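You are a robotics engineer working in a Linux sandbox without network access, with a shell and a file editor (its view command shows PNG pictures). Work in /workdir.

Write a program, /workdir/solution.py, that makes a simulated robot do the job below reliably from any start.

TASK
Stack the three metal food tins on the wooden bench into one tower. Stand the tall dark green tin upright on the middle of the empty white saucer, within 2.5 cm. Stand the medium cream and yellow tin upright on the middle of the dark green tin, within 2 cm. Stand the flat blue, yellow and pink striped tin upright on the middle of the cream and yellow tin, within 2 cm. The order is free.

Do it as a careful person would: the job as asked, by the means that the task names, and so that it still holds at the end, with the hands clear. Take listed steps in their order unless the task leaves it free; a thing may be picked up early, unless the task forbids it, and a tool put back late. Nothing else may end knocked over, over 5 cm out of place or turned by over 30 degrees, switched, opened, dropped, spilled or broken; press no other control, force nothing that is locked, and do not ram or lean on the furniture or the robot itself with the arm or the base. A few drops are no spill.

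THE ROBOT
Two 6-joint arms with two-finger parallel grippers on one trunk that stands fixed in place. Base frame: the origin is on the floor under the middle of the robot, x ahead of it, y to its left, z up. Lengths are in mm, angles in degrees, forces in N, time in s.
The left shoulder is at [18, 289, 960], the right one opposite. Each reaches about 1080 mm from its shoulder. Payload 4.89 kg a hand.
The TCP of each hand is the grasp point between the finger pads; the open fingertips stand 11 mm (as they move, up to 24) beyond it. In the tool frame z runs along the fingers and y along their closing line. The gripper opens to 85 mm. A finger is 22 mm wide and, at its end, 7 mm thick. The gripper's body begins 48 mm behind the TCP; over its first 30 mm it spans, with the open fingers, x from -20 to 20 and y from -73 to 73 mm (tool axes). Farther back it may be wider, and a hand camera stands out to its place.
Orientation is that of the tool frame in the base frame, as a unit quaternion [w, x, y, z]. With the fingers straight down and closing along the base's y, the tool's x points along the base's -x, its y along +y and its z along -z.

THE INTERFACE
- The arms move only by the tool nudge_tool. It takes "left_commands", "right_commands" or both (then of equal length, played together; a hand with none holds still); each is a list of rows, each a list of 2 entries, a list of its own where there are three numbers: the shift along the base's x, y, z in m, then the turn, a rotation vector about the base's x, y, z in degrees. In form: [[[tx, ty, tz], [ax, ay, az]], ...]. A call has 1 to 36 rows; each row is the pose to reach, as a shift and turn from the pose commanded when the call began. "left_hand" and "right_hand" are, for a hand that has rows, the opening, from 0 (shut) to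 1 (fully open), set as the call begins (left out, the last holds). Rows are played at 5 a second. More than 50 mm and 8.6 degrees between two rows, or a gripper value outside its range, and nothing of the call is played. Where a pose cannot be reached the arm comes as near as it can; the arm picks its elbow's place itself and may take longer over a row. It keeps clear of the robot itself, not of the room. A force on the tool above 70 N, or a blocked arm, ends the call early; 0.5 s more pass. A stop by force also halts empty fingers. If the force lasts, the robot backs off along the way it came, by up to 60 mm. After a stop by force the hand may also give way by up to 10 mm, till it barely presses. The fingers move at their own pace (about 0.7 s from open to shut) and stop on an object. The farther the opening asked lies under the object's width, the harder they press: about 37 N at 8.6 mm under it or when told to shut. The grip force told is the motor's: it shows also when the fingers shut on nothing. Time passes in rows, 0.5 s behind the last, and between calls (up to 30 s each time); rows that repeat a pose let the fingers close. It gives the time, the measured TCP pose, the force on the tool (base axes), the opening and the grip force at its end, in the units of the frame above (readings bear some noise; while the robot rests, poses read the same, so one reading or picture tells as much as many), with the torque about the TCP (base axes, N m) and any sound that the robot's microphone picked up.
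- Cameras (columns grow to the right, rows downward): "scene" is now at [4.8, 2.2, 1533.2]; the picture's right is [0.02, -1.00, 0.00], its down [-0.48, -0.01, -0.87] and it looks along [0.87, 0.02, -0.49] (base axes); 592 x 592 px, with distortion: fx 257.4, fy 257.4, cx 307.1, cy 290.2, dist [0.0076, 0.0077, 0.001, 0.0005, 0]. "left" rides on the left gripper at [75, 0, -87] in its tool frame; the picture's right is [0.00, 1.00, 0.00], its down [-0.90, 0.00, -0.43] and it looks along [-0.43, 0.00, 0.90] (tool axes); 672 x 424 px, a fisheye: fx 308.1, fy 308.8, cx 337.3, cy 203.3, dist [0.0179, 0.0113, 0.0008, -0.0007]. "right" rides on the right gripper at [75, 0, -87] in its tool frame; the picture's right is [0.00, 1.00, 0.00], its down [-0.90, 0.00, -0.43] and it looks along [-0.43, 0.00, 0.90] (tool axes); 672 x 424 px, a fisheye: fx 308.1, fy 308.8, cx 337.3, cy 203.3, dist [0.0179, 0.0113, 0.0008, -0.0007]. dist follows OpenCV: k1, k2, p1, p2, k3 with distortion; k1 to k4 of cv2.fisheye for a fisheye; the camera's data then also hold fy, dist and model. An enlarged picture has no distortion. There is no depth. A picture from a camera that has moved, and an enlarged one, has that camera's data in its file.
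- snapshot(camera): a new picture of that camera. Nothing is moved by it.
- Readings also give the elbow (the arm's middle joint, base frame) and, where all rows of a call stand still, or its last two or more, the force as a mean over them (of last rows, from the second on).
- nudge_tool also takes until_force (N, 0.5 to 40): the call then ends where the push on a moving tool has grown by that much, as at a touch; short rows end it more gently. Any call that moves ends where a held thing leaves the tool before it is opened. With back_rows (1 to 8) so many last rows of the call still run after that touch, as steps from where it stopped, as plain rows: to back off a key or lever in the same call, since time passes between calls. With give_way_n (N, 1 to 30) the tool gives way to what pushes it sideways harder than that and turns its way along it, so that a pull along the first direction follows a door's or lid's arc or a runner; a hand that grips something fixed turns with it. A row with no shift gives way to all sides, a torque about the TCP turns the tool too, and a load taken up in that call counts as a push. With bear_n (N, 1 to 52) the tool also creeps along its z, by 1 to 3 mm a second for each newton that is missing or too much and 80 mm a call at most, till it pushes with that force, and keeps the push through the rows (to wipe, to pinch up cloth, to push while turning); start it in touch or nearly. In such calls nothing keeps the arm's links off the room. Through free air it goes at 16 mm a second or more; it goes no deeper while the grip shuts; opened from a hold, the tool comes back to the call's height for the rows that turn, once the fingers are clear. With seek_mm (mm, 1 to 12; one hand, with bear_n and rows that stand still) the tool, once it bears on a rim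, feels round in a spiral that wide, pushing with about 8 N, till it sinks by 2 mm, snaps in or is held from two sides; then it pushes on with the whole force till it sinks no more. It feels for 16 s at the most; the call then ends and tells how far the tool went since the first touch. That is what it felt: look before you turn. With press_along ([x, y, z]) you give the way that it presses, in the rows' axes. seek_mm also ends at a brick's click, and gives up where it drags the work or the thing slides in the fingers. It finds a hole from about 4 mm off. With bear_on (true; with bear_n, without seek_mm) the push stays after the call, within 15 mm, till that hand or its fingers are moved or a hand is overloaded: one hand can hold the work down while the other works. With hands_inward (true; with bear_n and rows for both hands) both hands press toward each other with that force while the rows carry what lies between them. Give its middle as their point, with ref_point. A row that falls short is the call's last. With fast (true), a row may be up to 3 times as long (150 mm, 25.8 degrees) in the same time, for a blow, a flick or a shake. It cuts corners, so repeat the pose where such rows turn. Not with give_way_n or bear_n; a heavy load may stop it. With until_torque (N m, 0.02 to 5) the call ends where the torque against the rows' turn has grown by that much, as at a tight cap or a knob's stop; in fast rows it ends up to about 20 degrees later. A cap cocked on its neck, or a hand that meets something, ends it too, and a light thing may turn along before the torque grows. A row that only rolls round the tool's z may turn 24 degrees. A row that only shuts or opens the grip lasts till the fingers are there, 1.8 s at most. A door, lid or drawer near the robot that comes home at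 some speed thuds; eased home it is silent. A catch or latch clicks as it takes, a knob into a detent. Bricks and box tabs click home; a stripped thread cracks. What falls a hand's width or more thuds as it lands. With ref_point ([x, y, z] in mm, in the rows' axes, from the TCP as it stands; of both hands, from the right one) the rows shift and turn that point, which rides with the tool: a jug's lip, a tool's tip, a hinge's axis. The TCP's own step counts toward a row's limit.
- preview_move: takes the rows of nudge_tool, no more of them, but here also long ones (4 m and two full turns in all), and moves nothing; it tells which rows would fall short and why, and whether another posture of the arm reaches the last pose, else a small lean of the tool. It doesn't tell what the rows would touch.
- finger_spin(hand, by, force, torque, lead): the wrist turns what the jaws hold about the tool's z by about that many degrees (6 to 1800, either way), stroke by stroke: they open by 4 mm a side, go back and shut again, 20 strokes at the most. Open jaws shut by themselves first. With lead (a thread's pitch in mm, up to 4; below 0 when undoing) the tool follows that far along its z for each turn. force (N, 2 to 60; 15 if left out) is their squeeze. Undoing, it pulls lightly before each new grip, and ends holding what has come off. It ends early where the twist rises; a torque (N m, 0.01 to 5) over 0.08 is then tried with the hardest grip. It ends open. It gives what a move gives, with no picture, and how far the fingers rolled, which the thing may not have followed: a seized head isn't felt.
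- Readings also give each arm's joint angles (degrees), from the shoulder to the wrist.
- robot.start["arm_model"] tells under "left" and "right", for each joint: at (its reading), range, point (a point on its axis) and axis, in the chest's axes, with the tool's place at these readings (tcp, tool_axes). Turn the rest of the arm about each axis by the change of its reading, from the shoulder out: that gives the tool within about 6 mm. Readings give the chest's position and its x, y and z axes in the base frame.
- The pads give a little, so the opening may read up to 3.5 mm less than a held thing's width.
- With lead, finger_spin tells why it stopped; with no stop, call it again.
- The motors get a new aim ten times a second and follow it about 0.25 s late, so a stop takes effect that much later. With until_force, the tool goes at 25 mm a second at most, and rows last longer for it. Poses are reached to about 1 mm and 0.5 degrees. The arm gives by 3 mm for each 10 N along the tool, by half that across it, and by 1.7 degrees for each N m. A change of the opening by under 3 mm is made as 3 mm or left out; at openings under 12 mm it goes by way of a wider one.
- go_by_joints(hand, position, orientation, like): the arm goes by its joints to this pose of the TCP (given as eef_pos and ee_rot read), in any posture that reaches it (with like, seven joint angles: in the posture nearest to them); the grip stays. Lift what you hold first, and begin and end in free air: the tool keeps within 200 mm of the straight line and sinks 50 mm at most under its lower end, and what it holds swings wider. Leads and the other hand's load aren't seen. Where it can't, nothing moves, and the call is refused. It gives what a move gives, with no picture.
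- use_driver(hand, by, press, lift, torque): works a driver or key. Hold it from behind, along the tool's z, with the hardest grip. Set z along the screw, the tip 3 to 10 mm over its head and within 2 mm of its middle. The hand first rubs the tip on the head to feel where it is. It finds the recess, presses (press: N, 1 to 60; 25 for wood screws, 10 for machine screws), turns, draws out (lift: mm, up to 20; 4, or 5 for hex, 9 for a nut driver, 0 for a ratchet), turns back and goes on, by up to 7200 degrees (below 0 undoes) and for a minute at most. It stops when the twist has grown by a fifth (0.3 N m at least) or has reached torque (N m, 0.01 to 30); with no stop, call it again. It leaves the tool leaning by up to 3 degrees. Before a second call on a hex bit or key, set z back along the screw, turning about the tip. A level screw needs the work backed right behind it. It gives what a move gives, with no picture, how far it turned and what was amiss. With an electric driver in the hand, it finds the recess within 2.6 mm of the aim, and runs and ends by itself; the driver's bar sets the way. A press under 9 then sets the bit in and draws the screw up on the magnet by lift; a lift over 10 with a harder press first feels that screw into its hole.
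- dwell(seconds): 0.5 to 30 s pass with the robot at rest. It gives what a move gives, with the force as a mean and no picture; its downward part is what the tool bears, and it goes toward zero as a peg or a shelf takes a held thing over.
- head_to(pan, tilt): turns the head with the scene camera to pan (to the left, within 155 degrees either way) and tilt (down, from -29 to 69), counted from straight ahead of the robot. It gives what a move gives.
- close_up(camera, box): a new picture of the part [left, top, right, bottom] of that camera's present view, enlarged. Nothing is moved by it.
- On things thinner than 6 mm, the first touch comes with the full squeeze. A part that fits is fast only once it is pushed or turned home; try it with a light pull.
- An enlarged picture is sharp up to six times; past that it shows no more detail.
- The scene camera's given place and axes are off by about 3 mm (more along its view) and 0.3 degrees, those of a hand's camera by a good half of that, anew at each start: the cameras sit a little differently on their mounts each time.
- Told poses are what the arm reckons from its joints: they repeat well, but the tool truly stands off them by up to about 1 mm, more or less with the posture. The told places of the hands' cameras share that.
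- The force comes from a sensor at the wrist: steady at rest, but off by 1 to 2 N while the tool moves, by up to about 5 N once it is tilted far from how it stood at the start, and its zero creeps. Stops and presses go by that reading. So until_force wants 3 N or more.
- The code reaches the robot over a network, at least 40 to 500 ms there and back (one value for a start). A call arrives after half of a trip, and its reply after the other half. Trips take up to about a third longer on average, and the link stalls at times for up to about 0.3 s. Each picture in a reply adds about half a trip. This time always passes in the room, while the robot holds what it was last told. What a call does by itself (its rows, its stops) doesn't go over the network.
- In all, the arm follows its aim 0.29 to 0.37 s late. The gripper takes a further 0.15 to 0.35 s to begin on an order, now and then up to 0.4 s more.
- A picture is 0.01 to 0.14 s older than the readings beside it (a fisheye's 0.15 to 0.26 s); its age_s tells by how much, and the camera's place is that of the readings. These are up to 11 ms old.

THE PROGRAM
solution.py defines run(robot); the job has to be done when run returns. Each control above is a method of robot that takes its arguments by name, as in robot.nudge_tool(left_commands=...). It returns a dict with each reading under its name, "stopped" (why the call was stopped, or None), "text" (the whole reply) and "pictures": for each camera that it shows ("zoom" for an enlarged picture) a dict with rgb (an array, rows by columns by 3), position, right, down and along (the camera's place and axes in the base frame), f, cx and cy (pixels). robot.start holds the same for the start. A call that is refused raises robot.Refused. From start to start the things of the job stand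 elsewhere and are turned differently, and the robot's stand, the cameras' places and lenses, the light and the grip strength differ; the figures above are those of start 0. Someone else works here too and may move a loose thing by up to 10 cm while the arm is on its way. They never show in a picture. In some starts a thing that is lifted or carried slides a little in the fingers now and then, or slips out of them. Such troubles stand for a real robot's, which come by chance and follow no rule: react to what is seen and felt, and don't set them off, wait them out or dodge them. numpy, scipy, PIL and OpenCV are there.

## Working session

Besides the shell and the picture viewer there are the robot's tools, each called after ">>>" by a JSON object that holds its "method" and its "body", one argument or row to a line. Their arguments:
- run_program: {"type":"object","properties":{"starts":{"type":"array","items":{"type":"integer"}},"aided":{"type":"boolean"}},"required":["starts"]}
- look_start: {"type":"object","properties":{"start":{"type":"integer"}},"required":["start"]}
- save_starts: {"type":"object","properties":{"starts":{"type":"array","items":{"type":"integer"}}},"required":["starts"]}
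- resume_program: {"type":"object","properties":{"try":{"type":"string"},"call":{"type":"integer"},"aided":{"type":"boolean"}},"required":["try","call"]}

Start 0 reads:
t: 0.0
left_eef_pos: [547.5, 121.3, 1145.3]
left_ee_rot: [0.001, 0.0, 1.0, 0.0]
left_force: [0.0, 0.0, 0.0]
left_torque: [0.0, 0.0, 0.0]
left_width: 85.2
left_gripper_force: 0.1
left_joint angles: [17.9, 8.6, 0.0, 80.4, 89.0, 90.0, 17.9]
left_elbow: [117.8, 394.0, 1379.9]
right_eef_pos: [571.8, -276.9, 1189.5]
right_ee_rot: [0.001, -0.002, 1.0, 0.001]
right_force: [0.0, 0.0, 0.0]
right_torque: [0.0, 0.0, 0.0]
right_width: 85.2
right_gripper_force: 0.2
right_joint angles: [1.0, 3.4, 0.0, 79.7, 83.2, 89.9, 0.8]
right_elbow: [85.0, -413.0, 1383.9]
chest position: [-0.1, 0.0, 959.9]
chest axes: [[1.0, -0.0004, 0.0], [0.0004, 1.0, 0.0], [0.0, 0.0, 1.0]]
head pan, tilt: [1.4, 29.0]
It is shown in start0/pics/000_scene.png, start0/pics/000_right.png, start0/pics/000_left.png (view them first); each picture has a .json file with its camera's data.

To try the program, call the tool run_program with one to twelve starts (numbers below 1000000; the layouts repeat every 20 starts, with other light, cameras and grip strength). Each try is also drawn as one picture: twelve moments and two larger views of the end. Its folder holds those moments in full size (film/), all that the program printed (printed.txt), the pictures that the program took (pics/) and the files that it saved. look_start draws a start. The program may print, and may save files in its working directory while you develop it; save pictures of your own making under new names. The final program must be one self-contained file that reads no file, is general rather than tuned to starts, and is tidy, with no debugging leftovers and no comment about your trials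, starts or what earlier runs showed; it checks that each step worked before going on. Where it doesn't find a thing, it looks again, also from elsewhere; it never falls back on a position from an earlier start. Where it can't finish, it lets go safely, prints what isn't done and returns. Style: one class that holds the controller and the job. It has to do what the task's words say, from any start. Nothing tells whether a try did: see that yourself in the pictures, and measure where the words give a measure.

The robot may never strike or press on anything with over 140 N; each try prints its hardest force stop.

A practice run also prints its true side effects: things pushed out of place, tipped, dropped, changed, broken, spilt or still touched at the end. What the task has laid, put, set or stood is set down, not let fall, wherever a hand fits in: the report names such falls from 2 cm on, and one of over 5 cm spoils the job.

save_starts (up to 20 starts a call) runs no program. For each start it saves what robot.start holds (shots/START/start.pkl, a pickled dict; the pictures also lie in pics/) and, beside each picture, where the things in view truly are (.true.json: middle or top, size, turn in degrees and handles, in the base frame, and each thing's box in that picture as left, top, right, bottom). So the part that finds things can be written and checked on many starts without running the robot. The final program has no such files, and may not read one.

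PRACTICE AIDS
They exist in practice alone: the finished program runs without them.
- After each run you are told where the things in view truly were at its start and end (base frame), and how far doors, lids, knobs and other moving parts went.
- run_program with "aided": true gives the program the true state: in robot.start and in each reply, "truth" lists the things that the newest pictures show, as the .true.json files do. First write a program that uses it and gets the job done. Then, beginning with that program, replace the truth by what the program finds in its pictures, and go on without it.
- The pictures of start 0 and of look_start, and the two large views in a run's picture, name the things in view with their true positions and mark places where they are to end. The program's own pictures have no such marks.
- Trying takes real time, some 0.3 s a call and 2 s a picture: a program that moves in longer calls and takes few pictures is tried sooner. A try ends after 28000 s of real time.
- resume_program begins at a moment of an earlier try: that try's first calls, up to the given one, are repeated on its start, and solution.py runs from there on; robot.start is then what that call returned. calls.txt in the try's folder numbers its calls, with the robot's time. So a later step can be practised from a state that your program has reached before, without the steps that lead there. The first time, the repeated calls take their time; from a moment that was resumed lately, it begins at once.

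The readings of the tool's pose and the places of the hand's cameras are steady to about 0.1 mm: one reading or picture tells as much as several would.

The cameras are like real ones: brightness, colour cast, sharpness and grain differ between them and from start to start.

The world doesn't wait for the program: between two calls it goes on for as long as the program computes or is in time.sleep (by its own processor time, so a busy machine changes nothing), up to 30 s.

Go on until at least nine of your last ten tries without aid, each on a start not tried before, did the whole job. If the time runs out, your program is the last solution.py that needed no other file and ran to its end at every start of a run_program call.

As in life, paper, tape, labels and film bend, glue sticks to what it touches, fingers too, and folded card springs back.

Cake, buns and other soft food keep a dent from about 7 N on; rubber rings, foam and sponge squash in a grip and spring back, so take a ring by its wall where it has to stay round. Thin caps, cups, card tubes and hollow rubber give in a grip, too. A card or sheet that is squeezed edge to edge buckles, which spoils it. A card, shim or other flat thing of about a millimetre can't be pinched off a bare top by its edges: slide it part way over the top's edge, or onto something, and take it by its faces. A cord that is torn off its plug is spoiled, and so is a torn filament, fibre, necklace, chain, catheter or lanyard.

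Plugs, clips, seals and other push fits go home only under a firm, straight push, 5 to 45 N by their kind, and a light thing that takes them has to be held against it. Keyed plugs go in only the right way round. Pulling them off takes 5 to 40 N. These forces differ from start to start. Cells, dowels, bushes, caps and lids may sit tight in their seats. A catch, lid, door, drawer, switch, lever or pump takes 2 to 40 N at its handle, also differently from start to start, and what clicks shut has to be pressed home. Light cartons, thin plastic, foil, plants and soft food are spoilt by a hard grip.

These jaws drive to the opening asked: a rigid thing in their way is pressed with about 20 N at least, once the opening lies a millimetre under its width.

```bash
cd /workdir; ls -laR . | head -50; cat start0/pics/*.json; nproc; python -V
```

```text
.:
total 16
drwxr-xr-x  4 agent agent 4096 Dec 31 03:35 .
drwxr-xr-x 22 root  root  4096 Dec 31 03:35 ..
drwxr-xr-x  2 agent agent 4096 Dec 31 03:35 pics
drwxr-xr-x  3 agent agent 4096 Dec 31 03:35 start0

./pics:
total 8
drwxr-xr-x 2 agent agent 4096 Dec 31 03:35 .
drwxr-xr-x 4 agent agent 4096 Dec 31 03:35 ..

./start0:
total 12
drwxr-xr-x 3 agent agent 4096 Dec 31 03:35 .
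drwxr-xr-x 4 agent agent 4096 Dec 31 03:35 ..
drwxr-xr-x 2 agent agent 4096 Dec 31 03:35 pics

./start0/pics:
total 1268
drwxr-xr-x 2 agent agent   4096 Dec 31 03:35 .
drwxr-xr-x 3 agent agent   4096 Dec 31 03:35 ..
-rw-r--r-- 1 agent agent    269 Jan  1  1970 000_left.json
-rw-r--r-- 1 agent agent 373729 Jan  1  1970 000_left.png
-rw-r--r-- 1 agent agent    270 Jan  1  1970 000_right.json
-rw-r--r-- 1 agent agent 442109 Jan  1  1970 000_right.png
-rw-r--r-- 1 agent agent    267 Jan  1  1970 000_scene.json
-rw-r--r-- 1 agent agent 454790 Jan  1  1970 000_scene.png
{"position": [472.5, 121.8, 1233.4], "right": [0.0013, 1.0, -0.0013], "down": [0.9014, -0.0006, 0.433], "along": [0.433, -0.0017, -0.9014], "f": 308.1, "cx": 337.3, "cy": 203.3, "fy": 308.8, "dist": [0.0179, 0.0113, 0.0008, -0.0007], "model": "fisheye", "age_s": 0.219}{"position": [496.4, -278.0, 1276.3], "right": [-0.0017, 1.0, 0.0002], "down": [0.9014, 0.0014, 0.4329], "along": [0.4329, 0.0009, -0.9014], "f": 308.1, "cx": 337.3, "cy": 203.3, "fy": 308.8, "dist": [0.0179, 0.0113, 0.0008, -0.0007], "model": "fisheye", "age_s": 0.198}{"position": [4.8, 2.2, 1533.2], "right": [0.0242, -0.9997, 0.0], "down": [-0.485, -0.0117, -0.8744], "along": [0.8742, 0.0212, -0.4851], "f": 257.4, "cx": 307.1, "cy": 290.2, "fy": 257.4, "dist": [0.0076, 0.0077, 0.001, 0.0005, 0], "model": "radial", "age_s": 0.043}2
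Python 3.13.15
```

View /workdir/start0/pics/000_scene.png

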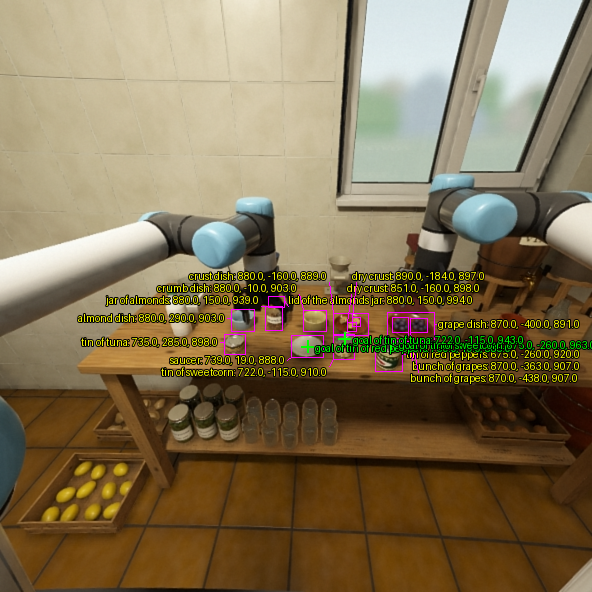

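View /workdir/start0/pics/000_right.png

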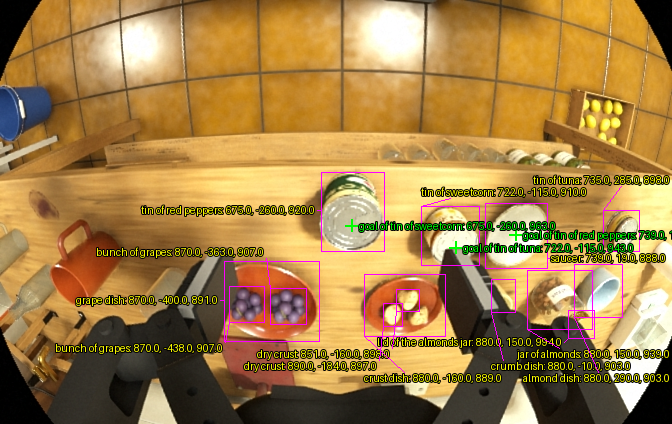

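View /workdir/start0/pics/000_left.png

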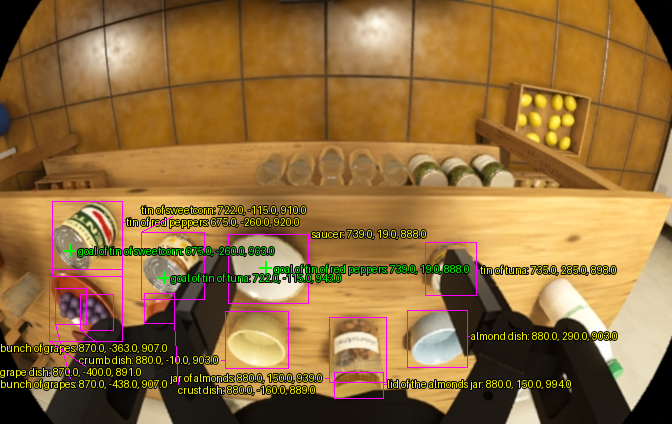

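>>> {"method": "save_starts", "body": {
  "starts": [0,1,2,3,4,5,6,7,8,9,10,11,12,13,14,15,16,17,18,19]
}}

```text
shots/0: start.pkl, pics/000_scene.true.json, pics/000_right.true.json, pics/000_left.true.json
shots/1: start.pkl, pics/000_scene.true.json, pics/000_right.true.json, pics/000_left.true.json
shots/2: start.pkl, pics/000_scene.true.json, pics/000_right.true.json, pics/000_left.true.json
shots/3: start.pkl, pics/000_scene.true.json, pics/000_right.true.json, pics/000_left.true.json
shots/4: start.pkl, pics/000_scene.true.json, pics/000_right.true.json, pics/000_left.true.json
shots/5: start.pkl, pics/000_scene.true.json, pics/000_right.true.json, pics/000_left.true.json
shots/6: start.pkl, pics/000_scene.true.json, pics/000_right.true.json, pics/000_left.true.json
shots/7: start.pkl, pics/000_scene.true.json, pics/000_right.true.json, pics/000_left.true.json
shots/8: start.pkl, pics/000_scene.true.json, pics/000_right.true.json, pics/000_left.true.json
shots/9: start.pkl, pics/000_scene.true.json, pics/000_right.true.json, pics/000_left.true.json
shots/10: start.pkl, pics/000_scene.true.json, pics/000_right.true.json, pics/000_left.true.json
shots/11: start.pkl, pics/000_scene.true.json, pics/000_right.true.json, pics/000_left.true.json
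shots/12: start.pkl, pics/000_scene.true.json, pics/000_right.true.json, pics/000_left.true.json
shots/13: start.pkl, pics/000_scene.true.json, pics/000_right.true.json, pics/000_left.true.json
shots/14: start.pkl, pics/000_scene.true.json, pics/000_right.true.json, pics/000_left.true.json
shots/15: start.pkl, pics/000_scene.true.json, pics/000_right.true.json, pics/000_left.true.json
shots/16: start.pkl, pics/000_scene.true.json, pics/000_right.true.json, pics/000_left.true.json
shots/17: start.pkl, pics/000_scene.true.json, pics/000_right.true.json, pics/000_left.true.json
shots/18: start.pkl, pics/000_scene.true.json, pics/000_right.true.json, pics/000_left.true.json
shots/19: start.pkl, pics/000_scene.true.json, pics/000_right.true.json, pics/000_left.true.json
```

```bash
cd /workdir; ls -R shots/0; cat shots/0/pics/000_scene.true.json; python -c "
import pickle
s=pickle.load(open('shots/0/start.pkl','rb'))
for k,v in s.items():
    if k=='pictures':
        for c,p in v.items(): print(c,{a:(b if a!='rgb' else b.shape) for a,b in p.items()})
    else: print(k,repr(v))
"; pip list 2>/dev/null
```

```text
shots/0:
pics
start.pkl

shots/0/pics:
000_left.json
000_left.png
000_left.true.json
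000_right.json
000_right.png
000_right.true.json
000_scene.json
000_scene.png
000_scene.true.json
{"time_s": 0.0, "things": [{"name": "tin of red peppers", "centre": [675.0, -260.0, 920.0], "size": [74.0, 74.0, 80.0], "yaw": -161.0, "tilt": 0, "foot_top_z": [880.0, 960.0], "box": [375, 338, 402, 371]}, {"name": "saucer", "centre": [739.0, 19.0, 888.0], "size": [120.0, 114.0, 16.0], "yaw": 106.0, "tilt": 0, "foot_top_z": [880.0, 896.0], "box": [291, 335, 323, 357]}, {"name": "tin of sweetcorn", "centre": [722.0, -115.0, 910.0], "size": [66.0, 66.0, 60.0], "yaw": -104.0, "tilt": 0, "foot_top_z": [880.0, 940.0], "box": [333, 334, 354, 359]}, {"name": "tin of tuna", "centre": [735.0, 285.0, 898.0], "size": [68.0, 68.0, 36.0], "yaw": -63.0, "tilt": 0, "foot_top_z": [880.0, 916.0], "box": [224, 334, 245, 354]}, {"name": "lid of the almonds jar", "centre": [880.0, 150.0, 994.0], "size": [68.0, 68.0, 15.0], "yaw": -90.0, "tilt": 0, "foot_top_z": [986.0, 1001.0], "box": [268, 296, 284, 307]}, {"name": "jar of almonds", "centre": [880.0, 150.0, 939.0], "size": [80.0, 80.0, 118.0], "yaw": -90.0, "tilt": 0, "foot_top_z": [880.0, 998.0], "box": [265, 306, 282, 330]}, {"name": "dry crust", "centre": [851.0, -160.0, 898.0], "size": [40.0, 36.0, 30.0], "yaw": -180.0, "tilt": 7, "foot_top_z": [881.0, 916.0], "box": [347, 322, 356, 331]}, {"name": "bunch of grapes", "centre": [870.0, -363.0, 907.0], "size": [67.0, 61.0, 46.0], "yaw": 180.0, "tilt": 0, "foot_top_z": [884.0, 930.0], "box": [392, 317, 408, 332]}, {"name": "crumb dish", "centre": [880.0, -10.0, 903.0], "size": [96.0, 96.0, 46.0], "yaw": 180.0, "tilt": 0, "foot_top_z": [880.0, 926.0], "box": [303, 310, 326, 331]}, {"name": "dry crust", "centre": [890.0, -184.0, 897.0], "size": [40.0, 36.0, 30.0], "yaw": -179.0, "tilt": 24, "foot_top_z":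 [872.0, 921.0], "box": [352, 317, 360, 326]}, {"name": "grape dish", "centre": [870.0, -400.0, 891.0], "size": [180.0, 180.0, 22.0], "yaw": 180.0, "tilt": 0, "foot_top_z": [880.0, 902.0], "box": [387, 312, 434, 341]}, {"name": "bunch of grapes", "centre": [870.0, -438.0, 907.0], "size": [67.0, 61.0, 46.0], "yaw": 180.0, "tilt": 0, "foot_top_z": [884.0, 930.0], "box": [410, 318, 427, 332]}, {"name": "almond dish", "centre": [880.0, 290.0, 903.0], "size": [96.0, 96.0, 46.0], "yaw": 180.0, "tilt": 0, "foot_top_z": [880.0, 926.0], "box": [231, 309, 254, 331]}, {"name": "crust dish", "centre": [880.0, -160.0, 889.0], "size": [140.0, 140.0, 18.0], "yaw": 180.0, "tilt": 0, "foot_top_z": [880.0, 898.0], "box": [333, 313, 368, 335]}]}stopped None
text 't: 0.0\nleft_eef_pos: [547.5, 121.3, 1145.3]\nleft_ee_rot: [0.001, 0.0, 1.0, 0.0]\nleft_force: [0.0, 0.0, 0.0]\nleft_torque: [0.0, 0.0, 0.0]\nleft_width: 85.2\nleft_gripper_force: 0.1\nleft_joint angles: [17.9, 8.6, 0.0, 80.4, 89.0, 90.0, 17.9]\nleft_elbow: [117.8, 394.0, 1379.9]\nright_eef_pos: [571.8, -276.9, 1189.5]\nright_ee_rot: [0.001, -0.002, 1.0, 0.001]\nright_force: [0.0, 0.0, 0.0]\nright_torque: [0.0, 0.0, 0.0]\nright_width: 85.2\nright_gripper_force: 0.2\nright_joint angles: [1.0, 3.4, 0.0, 79.7, 83.2, 89.9, 0.8]\nright_elbow: [85.0, -413.0, 1383.9]\nchest position: [-0.1, 0.0, 959.9]\nchest axes: [[1.0, -0.0004, 0.0], [0.0004, 1.0, 0.0], [0.0, 0.0, 1.0]]\nhead pan, tilt: [1.4, 29.0]'
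t 0.0
left_eef_pos [547.5, 121.3, 1145.3]
left_ee_rot [0.001, 0.0, 1.0, 0.0]
left_force [0.0, 0.0, 0.0]
left_torque [0.0, 0.0, 0.0]
left_width 85.2
left_gripper_force 0.1
left_joint angles [17.9, 8.6, 0.0, 80.4, 89.0, 90.0, 17.9]
left_elbow [117.8, 394.0, 1379.9]
right_eef_pos [571.8, -276.9, 1189.5]
right_ee_rot [0.001, -0.002, 1.0, 0.001]
right_force [0.0, 0.0, 0.0]
right_torque [0.0, 0.0, 0.0]
right_width 85.2
right_gripper_force 0.2
right_joint angles [1.0, 3.4, 0.0, 79.7, 83.2, 89.9, 0.8]
right_elbow [85.0, -413.0, 1383.9]
chest position [-0.1, 0.0, 959.9]
chest axes [[1.0, -0.0004, 0.0], [0.0004, 1.0, 0.0], [0.0, 0.0, 1.0]]
head pan, tilt [1.4, 29.0]
scene {'position': array([   4.8,    2.2, 1533.2]), 'right': array([ 0.0242, -0.9997,  0.    ]), 'down': array([-0.485 , -0.0117, -0.8744]), 'along': array([ 0.8742,  0.0212, -0.4851]), 'f': 257.4, 'cx': 307.1, 'cy': 290.2, 'fy': 257.4, 'dist': array([0.0076, 0.0077, 0.001 , 0.0005, 0.    ]), 'model': 'radial', 'age_s': 0.043, 'rgb': (592, 592, 3)}
right {'position': array([ 496.4, -278. , 1276.3]), 'right': array([-1.7e-03,  1.0e+00,  2.0e-04]), 'down': array([0.9014, 0.0014, 0.4329]), 'along': array([ 4.329e-01,  9.000e-04, -9.014e-01]), 'f': 308.1, 'cx': 337.3, 'cy': 203.3, 'fy': 308.8, 'dist': array([ 0.0179,  0.0113,  0.0008, -0.0007]), 'model': 'fisheye', 'age_s': 0.198, 'rgb': (424, 672, 3)}
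left {'position': array([ 472.5,  121.8, 1233.4]), 'right': array([ 0.0013,  1.    , -0.0013]), 'down': array([ 9.014e-01, -6.000e-04,  4.330e-01]), 'along': array([ 0.433 , -0.0017, -0.9014]), 'f': 308.1, 'cx': 337.3, 'cy': 203.3, 'fy': 308.8, 'dist': array([ 0.0179,  0.0113,  0.0008, -0.0007]), 'model': 'fisheye', 'age_s': 0.219, 'rgb': (424, 672, 3)}
arm_model {'left': {'at': [17.91, 8.58, 0.0, 80.4, 89.05, 90.0, 17.91], 'range': [[-170.0, 170.0], [-95.0, 112.0], [0.0, 0.0], [2.0, 164.0], [-66.0, 273.0], [-170.0, 170.0], [-175.0, 175.0]], 'point': [[60.0, 420.0, 0.0], [17.6, 288.7, 0.0], [17.6, 288.7, 0.0], [118.2, 393.8, 420.2], [491.1, 273.3, 427.2], [452.1, 152.5, 427.2], [547.4, 121.7, 327.3]], 'axis': [[0.0, 0.0, -1.0], [0.3075, 0.9516, 0.0], [0.0, 0.0, 0.0], [0.3075, 0.9516, 0.0], [-0.3075, -0.9516, 0.0], [0.9516, -0.3075, 0.0011], [-0.0011, 0.0003, 1.0]], 'slides': [False, False, False, False, False, False, False], 'tcp': [547.5, 121.7, 185.3], 'tool_axes': [[-1.0, -0.0001, -0.0011], [-0.0001, 1.0, -0.0003], [0.0011, -0.0003, -1.0]]}, 'right': {'at': [1.02, 3.39, 0.0, 79.71, 83.15, 89.94, 0.83], 'range': [[-170.0, 170.0], [-95.0, 112.0], [0.0, 0.0], [2.0, 164.0], [-66.0, 273.0], [-170.0, 170.0], [-175.0, 175.0]], 'point': [[60.0, -420.0, 0.0], [57.5, -282.0, 0.0], [57.5, -282.0, 0.0], [85.0, -412.6, 424.3], [474.1, -405.6, 471.4], [471.8, -278.6, 471.4], [571.9, -276.7, 371.4]], 'axis': [[0.0, 0.0, 1.0], [-0.0179, 0.9998, 0.0], [0.0, 0.0, 0.0], [-0.0179, 0.9998, 0.0], [0.0179, -0.9998, 0.0], [-0.9998, -0.0179, -0.0009], [0.0009, 0.0011, -1.0]], 'slides': [False, False, False, False, False, False, False], 'tcp': [572.0, -276.6, 229.4], 'tool_axes': [[-1.0, -0.0033, -0.0009], [-0.0033, 1.0, 0.0011], [0.0009, 0.0011, -1.0]]}}
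```

```bash
cd /workdir; python -c "
import json,pickle
for i in range(20):
    th={}
    for c in ['scene','left','right']:
        for t in json.load(open(f'shots/{i}/pics/000_{c}.true.json'))['things']:
            th[(t['name'],tuple(t['centre']))]=t
    s=pickle.load(open(f'shots/{i}/start.pkl','rb'))
    print('==',i,s['left_eef_pos'],s['right_eef_pos'],s['head pan, tilt'],s['chest position'],s['pictures']['scene']['position'],s['pictures']['scene']['f'],s['pictures']['left']['f'],s['left_ee_rot'],s['right_ee_rot'])
    for k,t in sorted(th.items()):
        if 'tin' in t['name'] or 'saucer' in t['name']: print('   ',t['name'],t['centre'],t['size'],t['yaw'],t['tilt'],t['foot_top_z'])
    print('      others:',[(t['name'],[int(x) for x in t['centre']]) for k,t in sorted(th.items()) if not('tin' in t['name'] or 'saucer' in t['name'])])
"
python - <<'E'
from PIL import Image
for k in range(0,20,4):
    im=Image.new('RGB',(592+672*2,592*0+4*430))
    for j in range(4):
        i=k+j
        a=Image.open(f'/workdir/shots/{i}/pics/000_scene.png').crop((150,230,470,430)).resize((592,370),Image.LANCZOS)
        im.paste(a,(0,430*j))
        im.paste(Image.open(f'/workdir/shots/{i}/pics/000_right.png'),(592,430*j))
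        im.paste(Image.open(f'/workdir/shots/{i}/pics/000_left.png'),(592+672,430*j))
    im.save(f'/workdir/pics/m{k}.jpg',quality=90)
E
python -c "import numpy,scipy,cv2,PIL;print(numpy.__version__,scipy.__version__,cv2.__version__,PIL.__version__)"; python -c "import sklearn" ; python -c "import torch"; python -c "import matplotlib"
```

```text
== 0 [547.5, 121.3, 1145.3] [571.8, -276.9, 1189.5] [1.4, 29.0] [-0.1, 0.0, 959.9] [   4.8    2.2 1533.2] 257.4 308.1 [0.001, 0.0, 1.0, 0.0] [0.001, -0.002, 1.0, 0.001]
    saucer [739.0, 19.0, 888.0] [120.0, 114.0, 16.0] 106.0 0 [880.0, 896.0]
    tin of red peppers [675.0, -260.0, 920.0] [74.0, 74.0, 80.0] -161.0 0 [880.0, 960.0]
    tin of sweetcorn [722.0, -115.0, 910.0] [66.0, 66.0, 60.0] -104.0 0 [880.0, 940.0]
    tin of tuna [735.0, 285.0, 898.0] [68.0, 68.0, 36.0] -63.0 0 [880.0, 916.0]
      others: [('almond dish', [880, 290, 903]), ('bunch of grapes', [870, -438, 907]), ('bunch of grapes', [870, -363, 907]), ('crumb dish', [880, -10, 903]), ('crust dish', [880, -160, 889]), ('dry crust', [851, -160, 898]), ('dry crust', [890, -184, 897]), ('grape dish', [870, -400, 891]), ('jar of almonds', [880, 150, 939]), ('lid of the almonds jar', [880, 150, 994])]
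== 1 [529.1, 186.1, 1189.5] [485.8, -279.8, 1140.8] [7.9, 47.3] [-0.1, -0.1, 959.9] [  -7.4   10.8 1505.7] 262.4 308.1 [0.001, 0.0, 1.0, 0.0] [0.001, 0.0, 1.0, 0.0]
    saucer [630.0, 20.0, 888.0] [120.0, 114.0, 16.0] -180.0 0 [880.0, 896.0]
    tin of red peppers [620.0, -249.0, 920.0] [74.0, 74.0, 80.0] 83.0 0 [880.0, 960.0]
    tin of sweetcorn [626.0, -148.0, 910.0] [66.0, 66.0, 60.0] -157.0 0 [880.0, 940.0]
    tin of tuna [667.0, 370.0, 898.0] [68.0, 68.0, 36.0] -108.0 0 [880.0, 916.0]
      others: [('almond dish', [760, 240, 903]), ('bottle of cultured milk cap', [770, 470, 1073]), ('bunch of grapes', [750, -487, 907]), ('bunch of grapes', [750, -412, 907]), ('crumb dish', [760, -60, 903]), ('crust dish', [760, -210, 889]), ('dry crust', [731, -210, 898]), ('dry crust', [770, -233, 897]), ('dry crust', [776, -184, 898]), ('grape dish', [750, -450, 891]), ('jar of almonds', [760, 100, 939]), ('lid of the almonds jar', [760, 100, 994])]
== 2 [469.8, 66.6, 1159.2] [496.3, -260.8, 1227.8] [0.3, 50.9] [-0.1, -0.1, 960.1] [-9.9000e+00  4.0000e-01  1.5009e+03] 276.0 308.1 [0.0, 0.001, 1.0, 0.0] [0.0, 0.0, 1.0, 0.0]
    saucer [634.0, -27.0, 888.0] [120.0, 114.0, 16.0] 90.0 0 [880.0, 896.0]
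    tin of red peppers [623.0, -297.0, 920.0] [74.0, 74.0, 80.0] -158.0 0 [880.0, 960.0]
    tin of sweetcorn [613.0, -153.0, 910.0] [66.0, 66.0, 60.0] 47.0 0 [880.0, 940.0]
    tin of tuna [609.0, 249.0, 898.0] [68.0, 68.0, 36.0] 3.0 0 [880.0, 916.0]
      others: [('almond dish', [800, 205, 903]), ('dry crust', [771, -245, 898]), ('jar of almonds', [800, 65, 939]), ('lid of the almonds jar', [800, 65, 994])]
== 3 [515.9, 220.1, 1145.0] [521.5, -205.5, 1156.0] [0.9, 47.3] [-0.2, 0.1, 960.2] [-6.7000e+00  1.3000e+00  1.5058e+03] 282.1 308.1 [0.0, 0.002, 1.0, 0.001] [0.0, 0.001, 1.0, 0.0]
    saucer [670.0, 160.0, 888.0] [120.0, 114.0, 16.0] 180.0 0 [880.0, 896.0]
    tin of red peppers [632.0, -261.0, 920.0] [74.0, 74.0, 80.0] -48.0 0 [880.0, 960.0]
    tin of sweetcorn [654.0, 41.0, 910.0] [66.0, 66.0, 60.0] 52.0 0 [880.0, 940.0]
    tin of tuna [631.0, 377.0, 898.0] [68.0, 68.0, 36.0] -92.0 0 [880.0, 916.0]
      others: [('almond dish', [800, 380, 903]), ('bottle of cultured milk cap', [770, 520, 1073]), ('bunch of grapes', [790, -348, 907]), ('bunch of grapes', [790, -273, 907]), ('crumb dish', [800, 80, 903]), ('crust dish', [800, -70, 889]), ('dry crust', [771, -70, 898]), ('dry crust', [810, -94, 897]), ('dry crust', [816, -44, 898]), ('grape dish', [790, -310, 891]), ('jar of almonds', [800, 240, 939]), ('lid of the almonds jar', [800, 240, 994])]
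== 4 [533.2, 172.8, 1188.5] [496.8, -259.7, 1139.9] [-5.5, 36.5] [-0.0, -0.1, 959.9] [ 8.0000e-01 -8.3000e+00  1.5215e+03] 237.1 308.1 [0.0, 0.001, 1.0, 0.0] [0.0, 0.001, 1.0, 0.0]
    saucer [665.0, 36.0, 888.0] [120.0, 114.0, 16.0] 26.0 0 [880.0, 896.0]
    tin of red peppers [670.0, -346.0, 920.0] [74.0, 74.0, 80.0] -61.0 0 [880.0, 960.0]
    tin of sweetcorn [621.0, -103.0, 910.0] [66.0, 66.0, 60.0] -175.0 0 [880.0, 940.0]
    tin of tuna [656.0, 183.0, 898.0] [68.0, 68.0, 36.0] -131.0 0 [880.0, 916.0]
      others: [('almond dish', [834, 240, 903]), ('bottle of cultured milk', [770, 470, 979]), ('bottle of cultured milk cap', [770, 470, 1073]), ('bunch of grapes', [824, -413, 907]), ('crust dish', [834, -210, 889]), ('dry crust', [805, -210, 898]), ('dry crust', [844, -234, 897]), ('dry crust', [850, -184, 898]), ('jar of almonds', [834, 100, 939]), ('lid of the almonds jar', [834, 100, 994])]
== 5 [491.6, 268.3, 1230.8] [535.2, -166.8, 1132.2] [11.0, 48.0] [0.2, 0.0, 959.9] [  -8.7   15.  1504.8] 262.3 308.1 [0.0, 0.0, 1.0, -0.001] [0.0, 0.0, 1.0, 0.0]
    saucer [670.0, 184.0, 888.0] [120.0, 114.0, 16.0] -180.0 0 [880.0, 896.0]
    tin of red peppers [660.0, -136.0, 920.0] [74.0, 74.0, 80.0] 180.0 0 [880.0, 960.0]
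    tin of sweetcorn [614.0, -18.0, 910.0] [66.0, 66.0, 60.0] -68.0 0 [880.0, 940.0]
    tin of tuna [618.0, 568.0, 898.0] [68.0, 68.0, 36.0] 0.0 0 [880.0, 916.0]
      others: [('bottle of cultured milk cap', [770, 520, 1073]), ('bunch of grapes', [790, -323, 907]), ('bunch of grapes', [790, -248, 907]), ('crumb dish', [800, 104, 903]), ('crust dish', [800, -46, 889]), ('dry crust', [771, -46, 898]), ('dry crust', [810, -69, 897]), ('dry crust', [816, -20, 898]), ('grape dish', [790, -286, 891]), ('jar of almonds', [800, 264, 939]), ('lid of the almonds jar', [800, 264, 994]), ('small glass', [760, -456, 925])]
== 6 [526.7, 191.7, 1178.2] [529.9, -287.1, 1222.7] [-5.5, 36.2] [0.0, -0.1, 960.1] [ 1.000e+00 -8.400e+00  1.522e+03] 280.2 308.1 [0.0, 0.001, 1.0, 0.0] [0.0, 0.0, 1.0, 0.0]
    saucer [641.0, 55.0, 888.0] [120.0, 114.0, 16.0] 64.0 0 [880.0, 896.0]
    tin of red peppers [632.0, -263.0, 920.0] [74.0, 74.0, 80.0] 76.0 0 [880.0, 960.0]
    tin of sweetcorn [616.0, -122.0, 910.0] [66.0, 66.0, 60.0] -177.0 0 [880.0, 940.0]
    tin of tuna [637.0, 255.0, 898.0] [68.0, 68.0, 36.0] -30.0 0 [880.0, 916.0]
      others: [('almond dish', [800, 259, 903]), ('bottle of cultured milk cap', [770, 520, 1073]), ('bunch of grapes', [790, -394, 907]), ('crust dish', [800, -191, 889]), ('dry crust', [771, -191, 898]), ('dry crust', [810, -215, 897]), ('grape dish', [790, -431, 891]), ('jar of almonds', [800, 119, 939]), ('lid of the almonds jar', [800, 119, 994])]
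== 7 [447.6, 155.4, 1205.0] [510.4, -233.2, 1138.5] [1.2, 47.2] [0.1, -0.1, 959.9] [  -6.6    1.6 1506. ] 311.4 308.1 [0.001, 0.001, 1.0, 0.001] [0.0, 0.002, 1.0, 0.0]
    saucer [666.0, 124.0, 888.0] [120.0, 114.0, 16.0] 94.0 0 [880.0, 896.0]
    tin of red peppers [646.0, -258.0, 920.0] [74.0, 74.0, 80.0] -85.0 0 [880.0, 960.0]
    tin of sweetcorn [634.0, -7.0, 910.0] [66.0, 66.0, 60.0] -132.0 0 [880.0, 940.0]
    tin of tuna [623.0, 316.0, 898.0] [68.0, 68.0, 36.0] 90.0 0 [880.0, 916.0]
      others: [('bunch of grapes', [790, -322, 907]), ('bunch of grapes', [790, -247, 907]), ('crust dish', [800, -44, 889]), ('dry crust', [771, -44, 898]), ('dry crust', [810, -68, 897]), ('dry crust', [816, -18, 898]), ('grape dish', [790, -284, 891]), ('lid of the almonds jar', [800, 266, 994]), ('small glass', [760, -454, 925])]
== 8 [457.6, 126.1, 1175.5] [491.4, -270.0, 1177.1] [-5.4, 39.4] [0.1, 0.0, 959.8] [-9.0000e-01 -8.1000e+00  1.5171e+03] 306.6 308.1 [0.001, 0.001, 1.0, 0.0] [0.0, 0.001, 1.0, 0.0]
    saucer [670.0, -37.0, 888.0] [120.0, 114.0, 16.0] 180.0 0 [880.0, 896.0]
    tin of red peppers [643.0, -273.0, 920.0] [74.0, 74.0, 80.0] 115.0 0 [880.0, 960.0]
    tin of sweetcorn [649.0, -158.0, 910.0] [66.0, 66.0, 60.0] 124.0 0 [880.0, 940.0]
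    tin of tuna [641.0, 137.0, 898.0] [68.0, 68.0, 36.0] -34.0 0 [880.0, 916.0]
      others: [('almond dish', [800, 183, 903]), ('crumb dish', [800, -117, 903]), ('crust dish', [800, -267, 889]), ('dry crust', [771, -267, 898]), ('dry crust', [810, -291, 897]), ('dry crust', [816, -241, 898]), ('jar of almonds', [800, 43, 939]), ('lid of the almonds jar', [800, 43, 994])]
== 9 [451.8, 144.4, 1202.3] [515.8, -218.7, 1126.4] [-1.2, 37.9] [-0.0, 0.0, 960.1] [ 3.0000e-01 -1.7000e+00  1.5194e+03] 294.7 308.1 [0.0, 0.0, 1.0, 0.0] [0.001, 0.0, 1.0, 0.001]
    saucer [720.0, 135.0, 888.0] [120.0, 114.0, 16.0] 180.0 0 [880.0, 896.0]
    tin of red peppers [687.0, -421.0, 920.0] [74.0, 74.0, 80.0] 168.0 0 [880.0, 960.0]
    tin of sweetcorn [687.0, -69.0, 910.0] [66.0, 66.0, 60.0] -67.0 0 [880.0, 940.0]
    tin of tuna [688.0, 435.0, 898.0] [68.0, 68.0, 36.0] 5.0 0 [880.0, 916.0]
      others: [('bunch of grapes', [840, -373, 907]), ('bunch of grapes', [840, -298, 907]), ('crust dish', [850, -95, 889]), ('dry crust', [821, -95, 898]), ('dry crust', [860, -119, 897]), ('dry crust', [866, -69, 898]), ('grape dish', [840, -335, 891])]
== 10 [504.1, 245.0, 1223.3] [572.9, -215.2, 1135.6] [8.0, 52.6] [0.1, -0.0, 960.0] [ -12.1   10.3 1498.7] 305.8 308.1 [-0.001, 0.0, 1.0, 0.0] [0.0, 0.001, 1.0, 0.0]
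    saucer [720.0, 197.0, 888.0] [120.0, 114.0, 16.0] 180.0 0 [880.0, 896.0]
    tin of red peppers [671.0, -284.0, 920.0] [74.0, 74.0, 80.0] 135.0 0 [880.0, 960.0]
    tin of sweetcorn [701.0, 24.0, 910.0] [66.0, 66.0, 60.0] -55.0 0 [880.0, 940.0]
    tin of tuna [675.0, 551.0, 898.0] [68.0, 68.0, 36.0] -84.0 0 [880.0, 916.0]
      others: [('bottle of cultured milk cap', [820, 520, 1073]), ('bunch of grapes', [840, -311, 907]), ('bunch of grapes', [840, -236, 907]), ('crust dish', [850, -33, 889]), ('dry crust', [821, -33, 898]), ('dry crust', [860, -57, 897]), ('dry crust', [866, -7, 898]), ('grape dish', [840, -273, 891]), ('lid of the almonds jar', [850, 277, 994]), ('small glass', [810, -443, 925])]
== 11 [468.3, 72.1, 1141.9] [488.3, -389.4, 1155.4] [-2.6, 50.7] [0.0, -0.1, 959.8] [  -9.7   -3.4 1501.1] 274.2 308.1 [-0.002, -0.001, 1.0, -0.001] [0.0, 0.0, 1.0, -0.001]
    saucer [697.0, 43.0, 888.0] [120.0, 114.0, 16.0] -35.0 0 [880.0, 896.0]
    tin of red peppers [690.0, -396.0, 920.0] [74.0, 74.0, 80.0] 87.0 0 [880.0, 960.0]
    tin of sweetcorn [686.0, -180.0, 910.0] [66.0, 66.0, 60.0] -89.0 0 [880.0, 940.0]
    tin of tuna [663.0, 290.0, 898.0] [68.0, 68.0, 36.0] 108.0 0 [880.0, 916.0]
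      others: [('bunch of grapes', [840, -464, 907]), ('bunch of grapes', [840, -389, 907]), ('grape dish', [840, -426, 891]), ('jar of almonds', [850, 124, 939]), ('lid of the almonds jar', [850, 124, 994])]
== 12 [536.8, 161.4, 1140.3] [504.9, -243.2, 1230.9] [9.3, 50.6] [-0.1, -0.0, 959.9] [ -10.5   12.3 1501.3] 234.2 308.1 [0.0, 0.0, 1.0, 0.0] [0.0, 0.0, 1.0, -0.001]
    saucer [695.0, 107.0, 888.0] [120.0, 114.0, 16.0] -21.0 0 [880.0, 896.0]
    tin of red peppers [673.0, -259.0, 920.0] [74.0, 74.0, 80.0] -123.0 0 [880.0, 960.0]
    tin of sweetcorn [665.0, -72.0, 910.0] [66.0, 66.0, 60.0] 31.0 0 [880.0, 940.0]
    tin of tuna [676.0, 361.0, 898.0] [68.0, 68.0, 36.0] 31.0 0 [880.0, 916.0]
      others: [('almond dish', [850, 344, 903]), ('crumb dish', [850, 44, 903]), ('jar of almonds', [850, 204, 939]), ('lid of the almonds jar', [850, 204, 994])]
== 13 [384.7, 51.4, 1207.9] [453.6, -421.7, 1166.2] [-15.1, 31.9] [0.1, 0.0, 959.9] [ 5.0000e-01 -2.3300e+01  1.5286e+03] 276.7 308.1 [0.0, 0.0, 1.0, 0.0] [0.0, 0.0, 1.0, 0.0]
    saucer [685.0, -1.0, 888.0] [120.0, 114.0, 16.0] -11.0 0 [880.0, 896.0]
    tin of red peppers [682.0, -518.0, 920.0] [74.0, 74.0, 80.0] 106.0 0 [880.0, 960.0]
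    tin of sweetcorn [719.0, -297.0, 910.0] [66.0, 66.0, 60.0] -104.0 0 [880.0, 940.0]
    tin of tuna [747.0, 129.0, 898.0] [68.0, 68.0, 36.0] -96.0 0 [880.0, 916.0]
      others: []
== 14 [469.7, 62.6, 1182.0] [488.4, -275.9, 1224.9] [1.7, 34.0] [0.1, -0.0, 960.1] [   2.6    2.7 1525.4] 272.0 308.1 [0.0, 0.001, 1.0, -0.001] [0.0, 0.001, 1.0, 0.0]
    saucer [637.0, -54.0, 888.0] [120.0, 114.0, 16.0] 77.0 0 [880.0, 896.0]
    tin of red peppers [621.0, -354.0, 920.0] [74.0, 74.0, 80.0] 68.0 0 [880.0, 960.0]
    tin of sweetcorn [661.0, -199.0, 910.0] [66.0, 66.0, 60.0] 147.0 0 [880.0, 940.0]
    tin of tuna [637.0, 398.0, 898.0] [68.0, 68.0, 36.0] -61.0 0 [880.0, 916.0]
      others: [('dry crust', [771, -220, 898]), ('jar of almonds', [800, 90, 939]), ('lid of the almonds jar', [800, 90, 994])]
== 15 [379.1, 85.1, 1219.3] [578.1, -345.3, 1134.5] [-2.7, 51.6] [0.1, -0.0, 959.8] [ -10.5   -3.6 1500. ] 275.2 308.1 [0.001, 0.001, 1.0, 0.0] [0.0, 0.001, 1.0, 0.0]
    saucer [670.0, 76.0, 888.0] [120.0, 114.0, 16.0] -9.0 0 [880.0, 896.0]
    tin of red peppers [617.0, -353.0, 920.0] [74.0, 74.0, 80.0] 162.0 0 [880.0, 960.0]
    tin of sweetcorn [652.0, -58.0, 910.0] [66.0, 66.0, 60.0] -3.0 0 [880.0, 940.0]
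    tin of tuna [669.0, 242.0, 898.0] [68.0, 68.0, 36.0] -121.0 0 [880.0, 916.0]
      others: [('bunch of grapes', [790, -392, 907]), ('bunch of grapes', [790, -317, 907]), ('clay wine jug', [709, -720, 940]), ('crust dish', [800, -114, 889]), ('dry crust', [771, -114, 898]), ('dry crust', [810, -138, 897]), ('dry crust', [816, -88, 898]), ('grape dish', [790, -354, 891]), ('small glass', [760, -524, 925])]
== 16 [458.2, 121.9, 1186.0] [610.3, -274.5, 1141.0] [2.1, 48.8] [0.1, 0.0, 960.0] [  -7.9    3.  1503.7] 284.0 308.1 [0.0, 0.0, 1.0, 0.0] [0.0, 0.001, 1.0, 0.0]
    saucer [624.0, 59.0, 888.0] [120.0, 114.0, 16.0] -87.0 0 [880.0, 896.0]
    tin of red peppers [614.0, -250.0, 920.0] [74.0, 74.0, 80.0] 180.0 0 [880.0, 960.0]
    tin of sweetcorn [623.0, -111.0, 910.0] [66.0, 66.0, 60.0] -64.0 0 [880.0, 940.0]
    tin of tuna [621.0, 342.0, 898.0] [68.0, 68.0, 36.0] 33.0 0 [880.0, 916.0]
      others: [('almond dish', [754, 290, 903]), ('bunch of grapes', [744, -438, 907]), ('bunch of grapes', [744, -363, 907]), ('crumb dish', [754, -10, 903]), ('crust dish', [754, -160, 889]), ('dry crust', [725, -160, 898]), ('dry crust', [764, -184, 897]), ('dry crust', [770, -134, 898]), ('grape dish', [744, -400, 891]), ('jar of almonds', [754, 150, 939]), ('lid of the almonds jar', [754, 150, 994]), ('small glass', [714, -570, 925])]
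== 17 [462.3, 105.1, 1203.3] [514.4, -376.0, 1172.8] [-8.4, 31.5] [-0.0, -0.1, 959.9] [   3.5  -13.2 1528.8] 223.5 308.1 [0.0, 0.001, 1.0, 0.0] [0.001, 0.0, 1.0, -0.002]
    saucer [684.0, 47.0, 888.0] [120.0, 114.0, 16.0] -70.0 0 [880.0, 896.0]
    tin of red peppers [666.0, -402.0, 920.0] [74.0, 74.0, 80.0] -74.0 0 [880.0, 960.0]
    tin of sweetcorn [675.0, -171.0, 910.0] [66.0, 66.0, 60.0] -11.0 0 [880.0, 940.0]
    tin of tuna [680.0, 223.0, 898.0] [68.0, 68.0, 36.0] -167.0 0 [880.0, 916.0]
      others: [('bunch of grapes', [840, -475, 907]), ('bunch of grapes', [840, -400, 907]), ('grape dish', [840, -437, 891]), ('lid of the almonds jar', [850, 113, 994])]
== 18 [525.9, 193.8, 1176.7] [503.6, -246.3, 1183.0] [3.4, 40.1] [-0.0, 0.1, 960.0] [-1.2000e+00  5.1000e+00  1.5161e+03] 274.7 308.1 [0.0, 0.0, 1.0, 0.0] [0.0, 0.001, 1.0, 0.0]
    saucer [666.0, 151.0, 888.0] [120.0, 114.0, 16.0] -16.0 0 [880.0, 896.0]
    tin of red peppers [632.0, -274.0, 920.0] [74.0, 74.0, 80.0] -161.0 0 [880.0, 960.0]
    tin of sweetcorn [628.0, -54.0, 910.0] [66.0, 66.0, 60.0] 34.0 0 [880.0, 940.0]
    tin of tuna [620.0, 290.0, 898.0] [68.0, 68.0, 36.0] -19.0 0 [880.0, 916.0]
      others: [('almond dish', [800, 387, 903]), ('bunch of grapes', [790, -341, 907]), ('bunch of grapes', [790, -266, 907]), ('crumb dish', [800, 87, 903]), ('dry crust', [771, -63, 898]), ('dry crust', [810, -87, 897]), ('grape dish', [790, -303, 891]), ('jar of almonds', [800, 247, 939]), ('lid of the almonds jar', [800, 247, 994]), ('small glass', [760, -473, 925])]
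== 19 [530.2, 181.7, 1169.8] [535.7, -164.7, 1179.2] [0.1, 40.9] [-0.1, 0.1, 960.0] [-1.7000e+00  2.0000e-01  1.5149e+03] 242.2 308.1 [0.0, 0.001, 1.0, 0.0] [0.0, 0.001, 1.0, 0.0]
    saucer [639.0, 101.0, 888.0] [120.0, 114.0, 16.0] 117.0 0 [880.0, 896.0]
    tin of red peppers [664.0, -168.0, 920.0] [74.0, 74.0, 80.0] -170.0 0 [880.0, 960.0]
    tin of sweetcorn [614.0, -45.0, 910.0] [66.0, 66.0, 60.0] -136.0 0 [880.0, 940.0]
    tin of tuna [640.0, 341.0, 898.0] [68.0, 68.0, 36.0] 97.0 0 [880.0, 916.0]
      others: [('almond dish', [800, 326, 903]), ('bottle of cultured milk cap', [770, 520, 1073]), ('bunch of grapes', [790, -402, 907]), ('bunch of grapes', [790, -327, 907]), ('crumb dish', [800, 26, 903]), ('crust dish', [800, -124, 889]), ('dry crust', [771, -124, 898]), ('dry crust', [810, -148, 897]), ('dry crust', [816, -98, 898]), ('grape dish', [790, -364, 891]), ('jar of almonds', [800, 186, 939]), ('lid of the almonds jar', [800, 186, 994])]
2.3.5 1.16.1 4.12.0 12.3.0Traceback (most recent call last):
  File "<string>", line 1, in <module>
    import sklearn
ModuleNotFoundError: No module named 'sklearn'
Traceback (most recent call last):
  File "<string>", line 1, in <module>
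    import torch
ModuleNotFoundError: No module named 'torch'
Traceback (most recent call last):
  File "<string>", line 1, in <module>
    import matplotlib
ModuleNotFoundError: No module named 'matplotlib'
```

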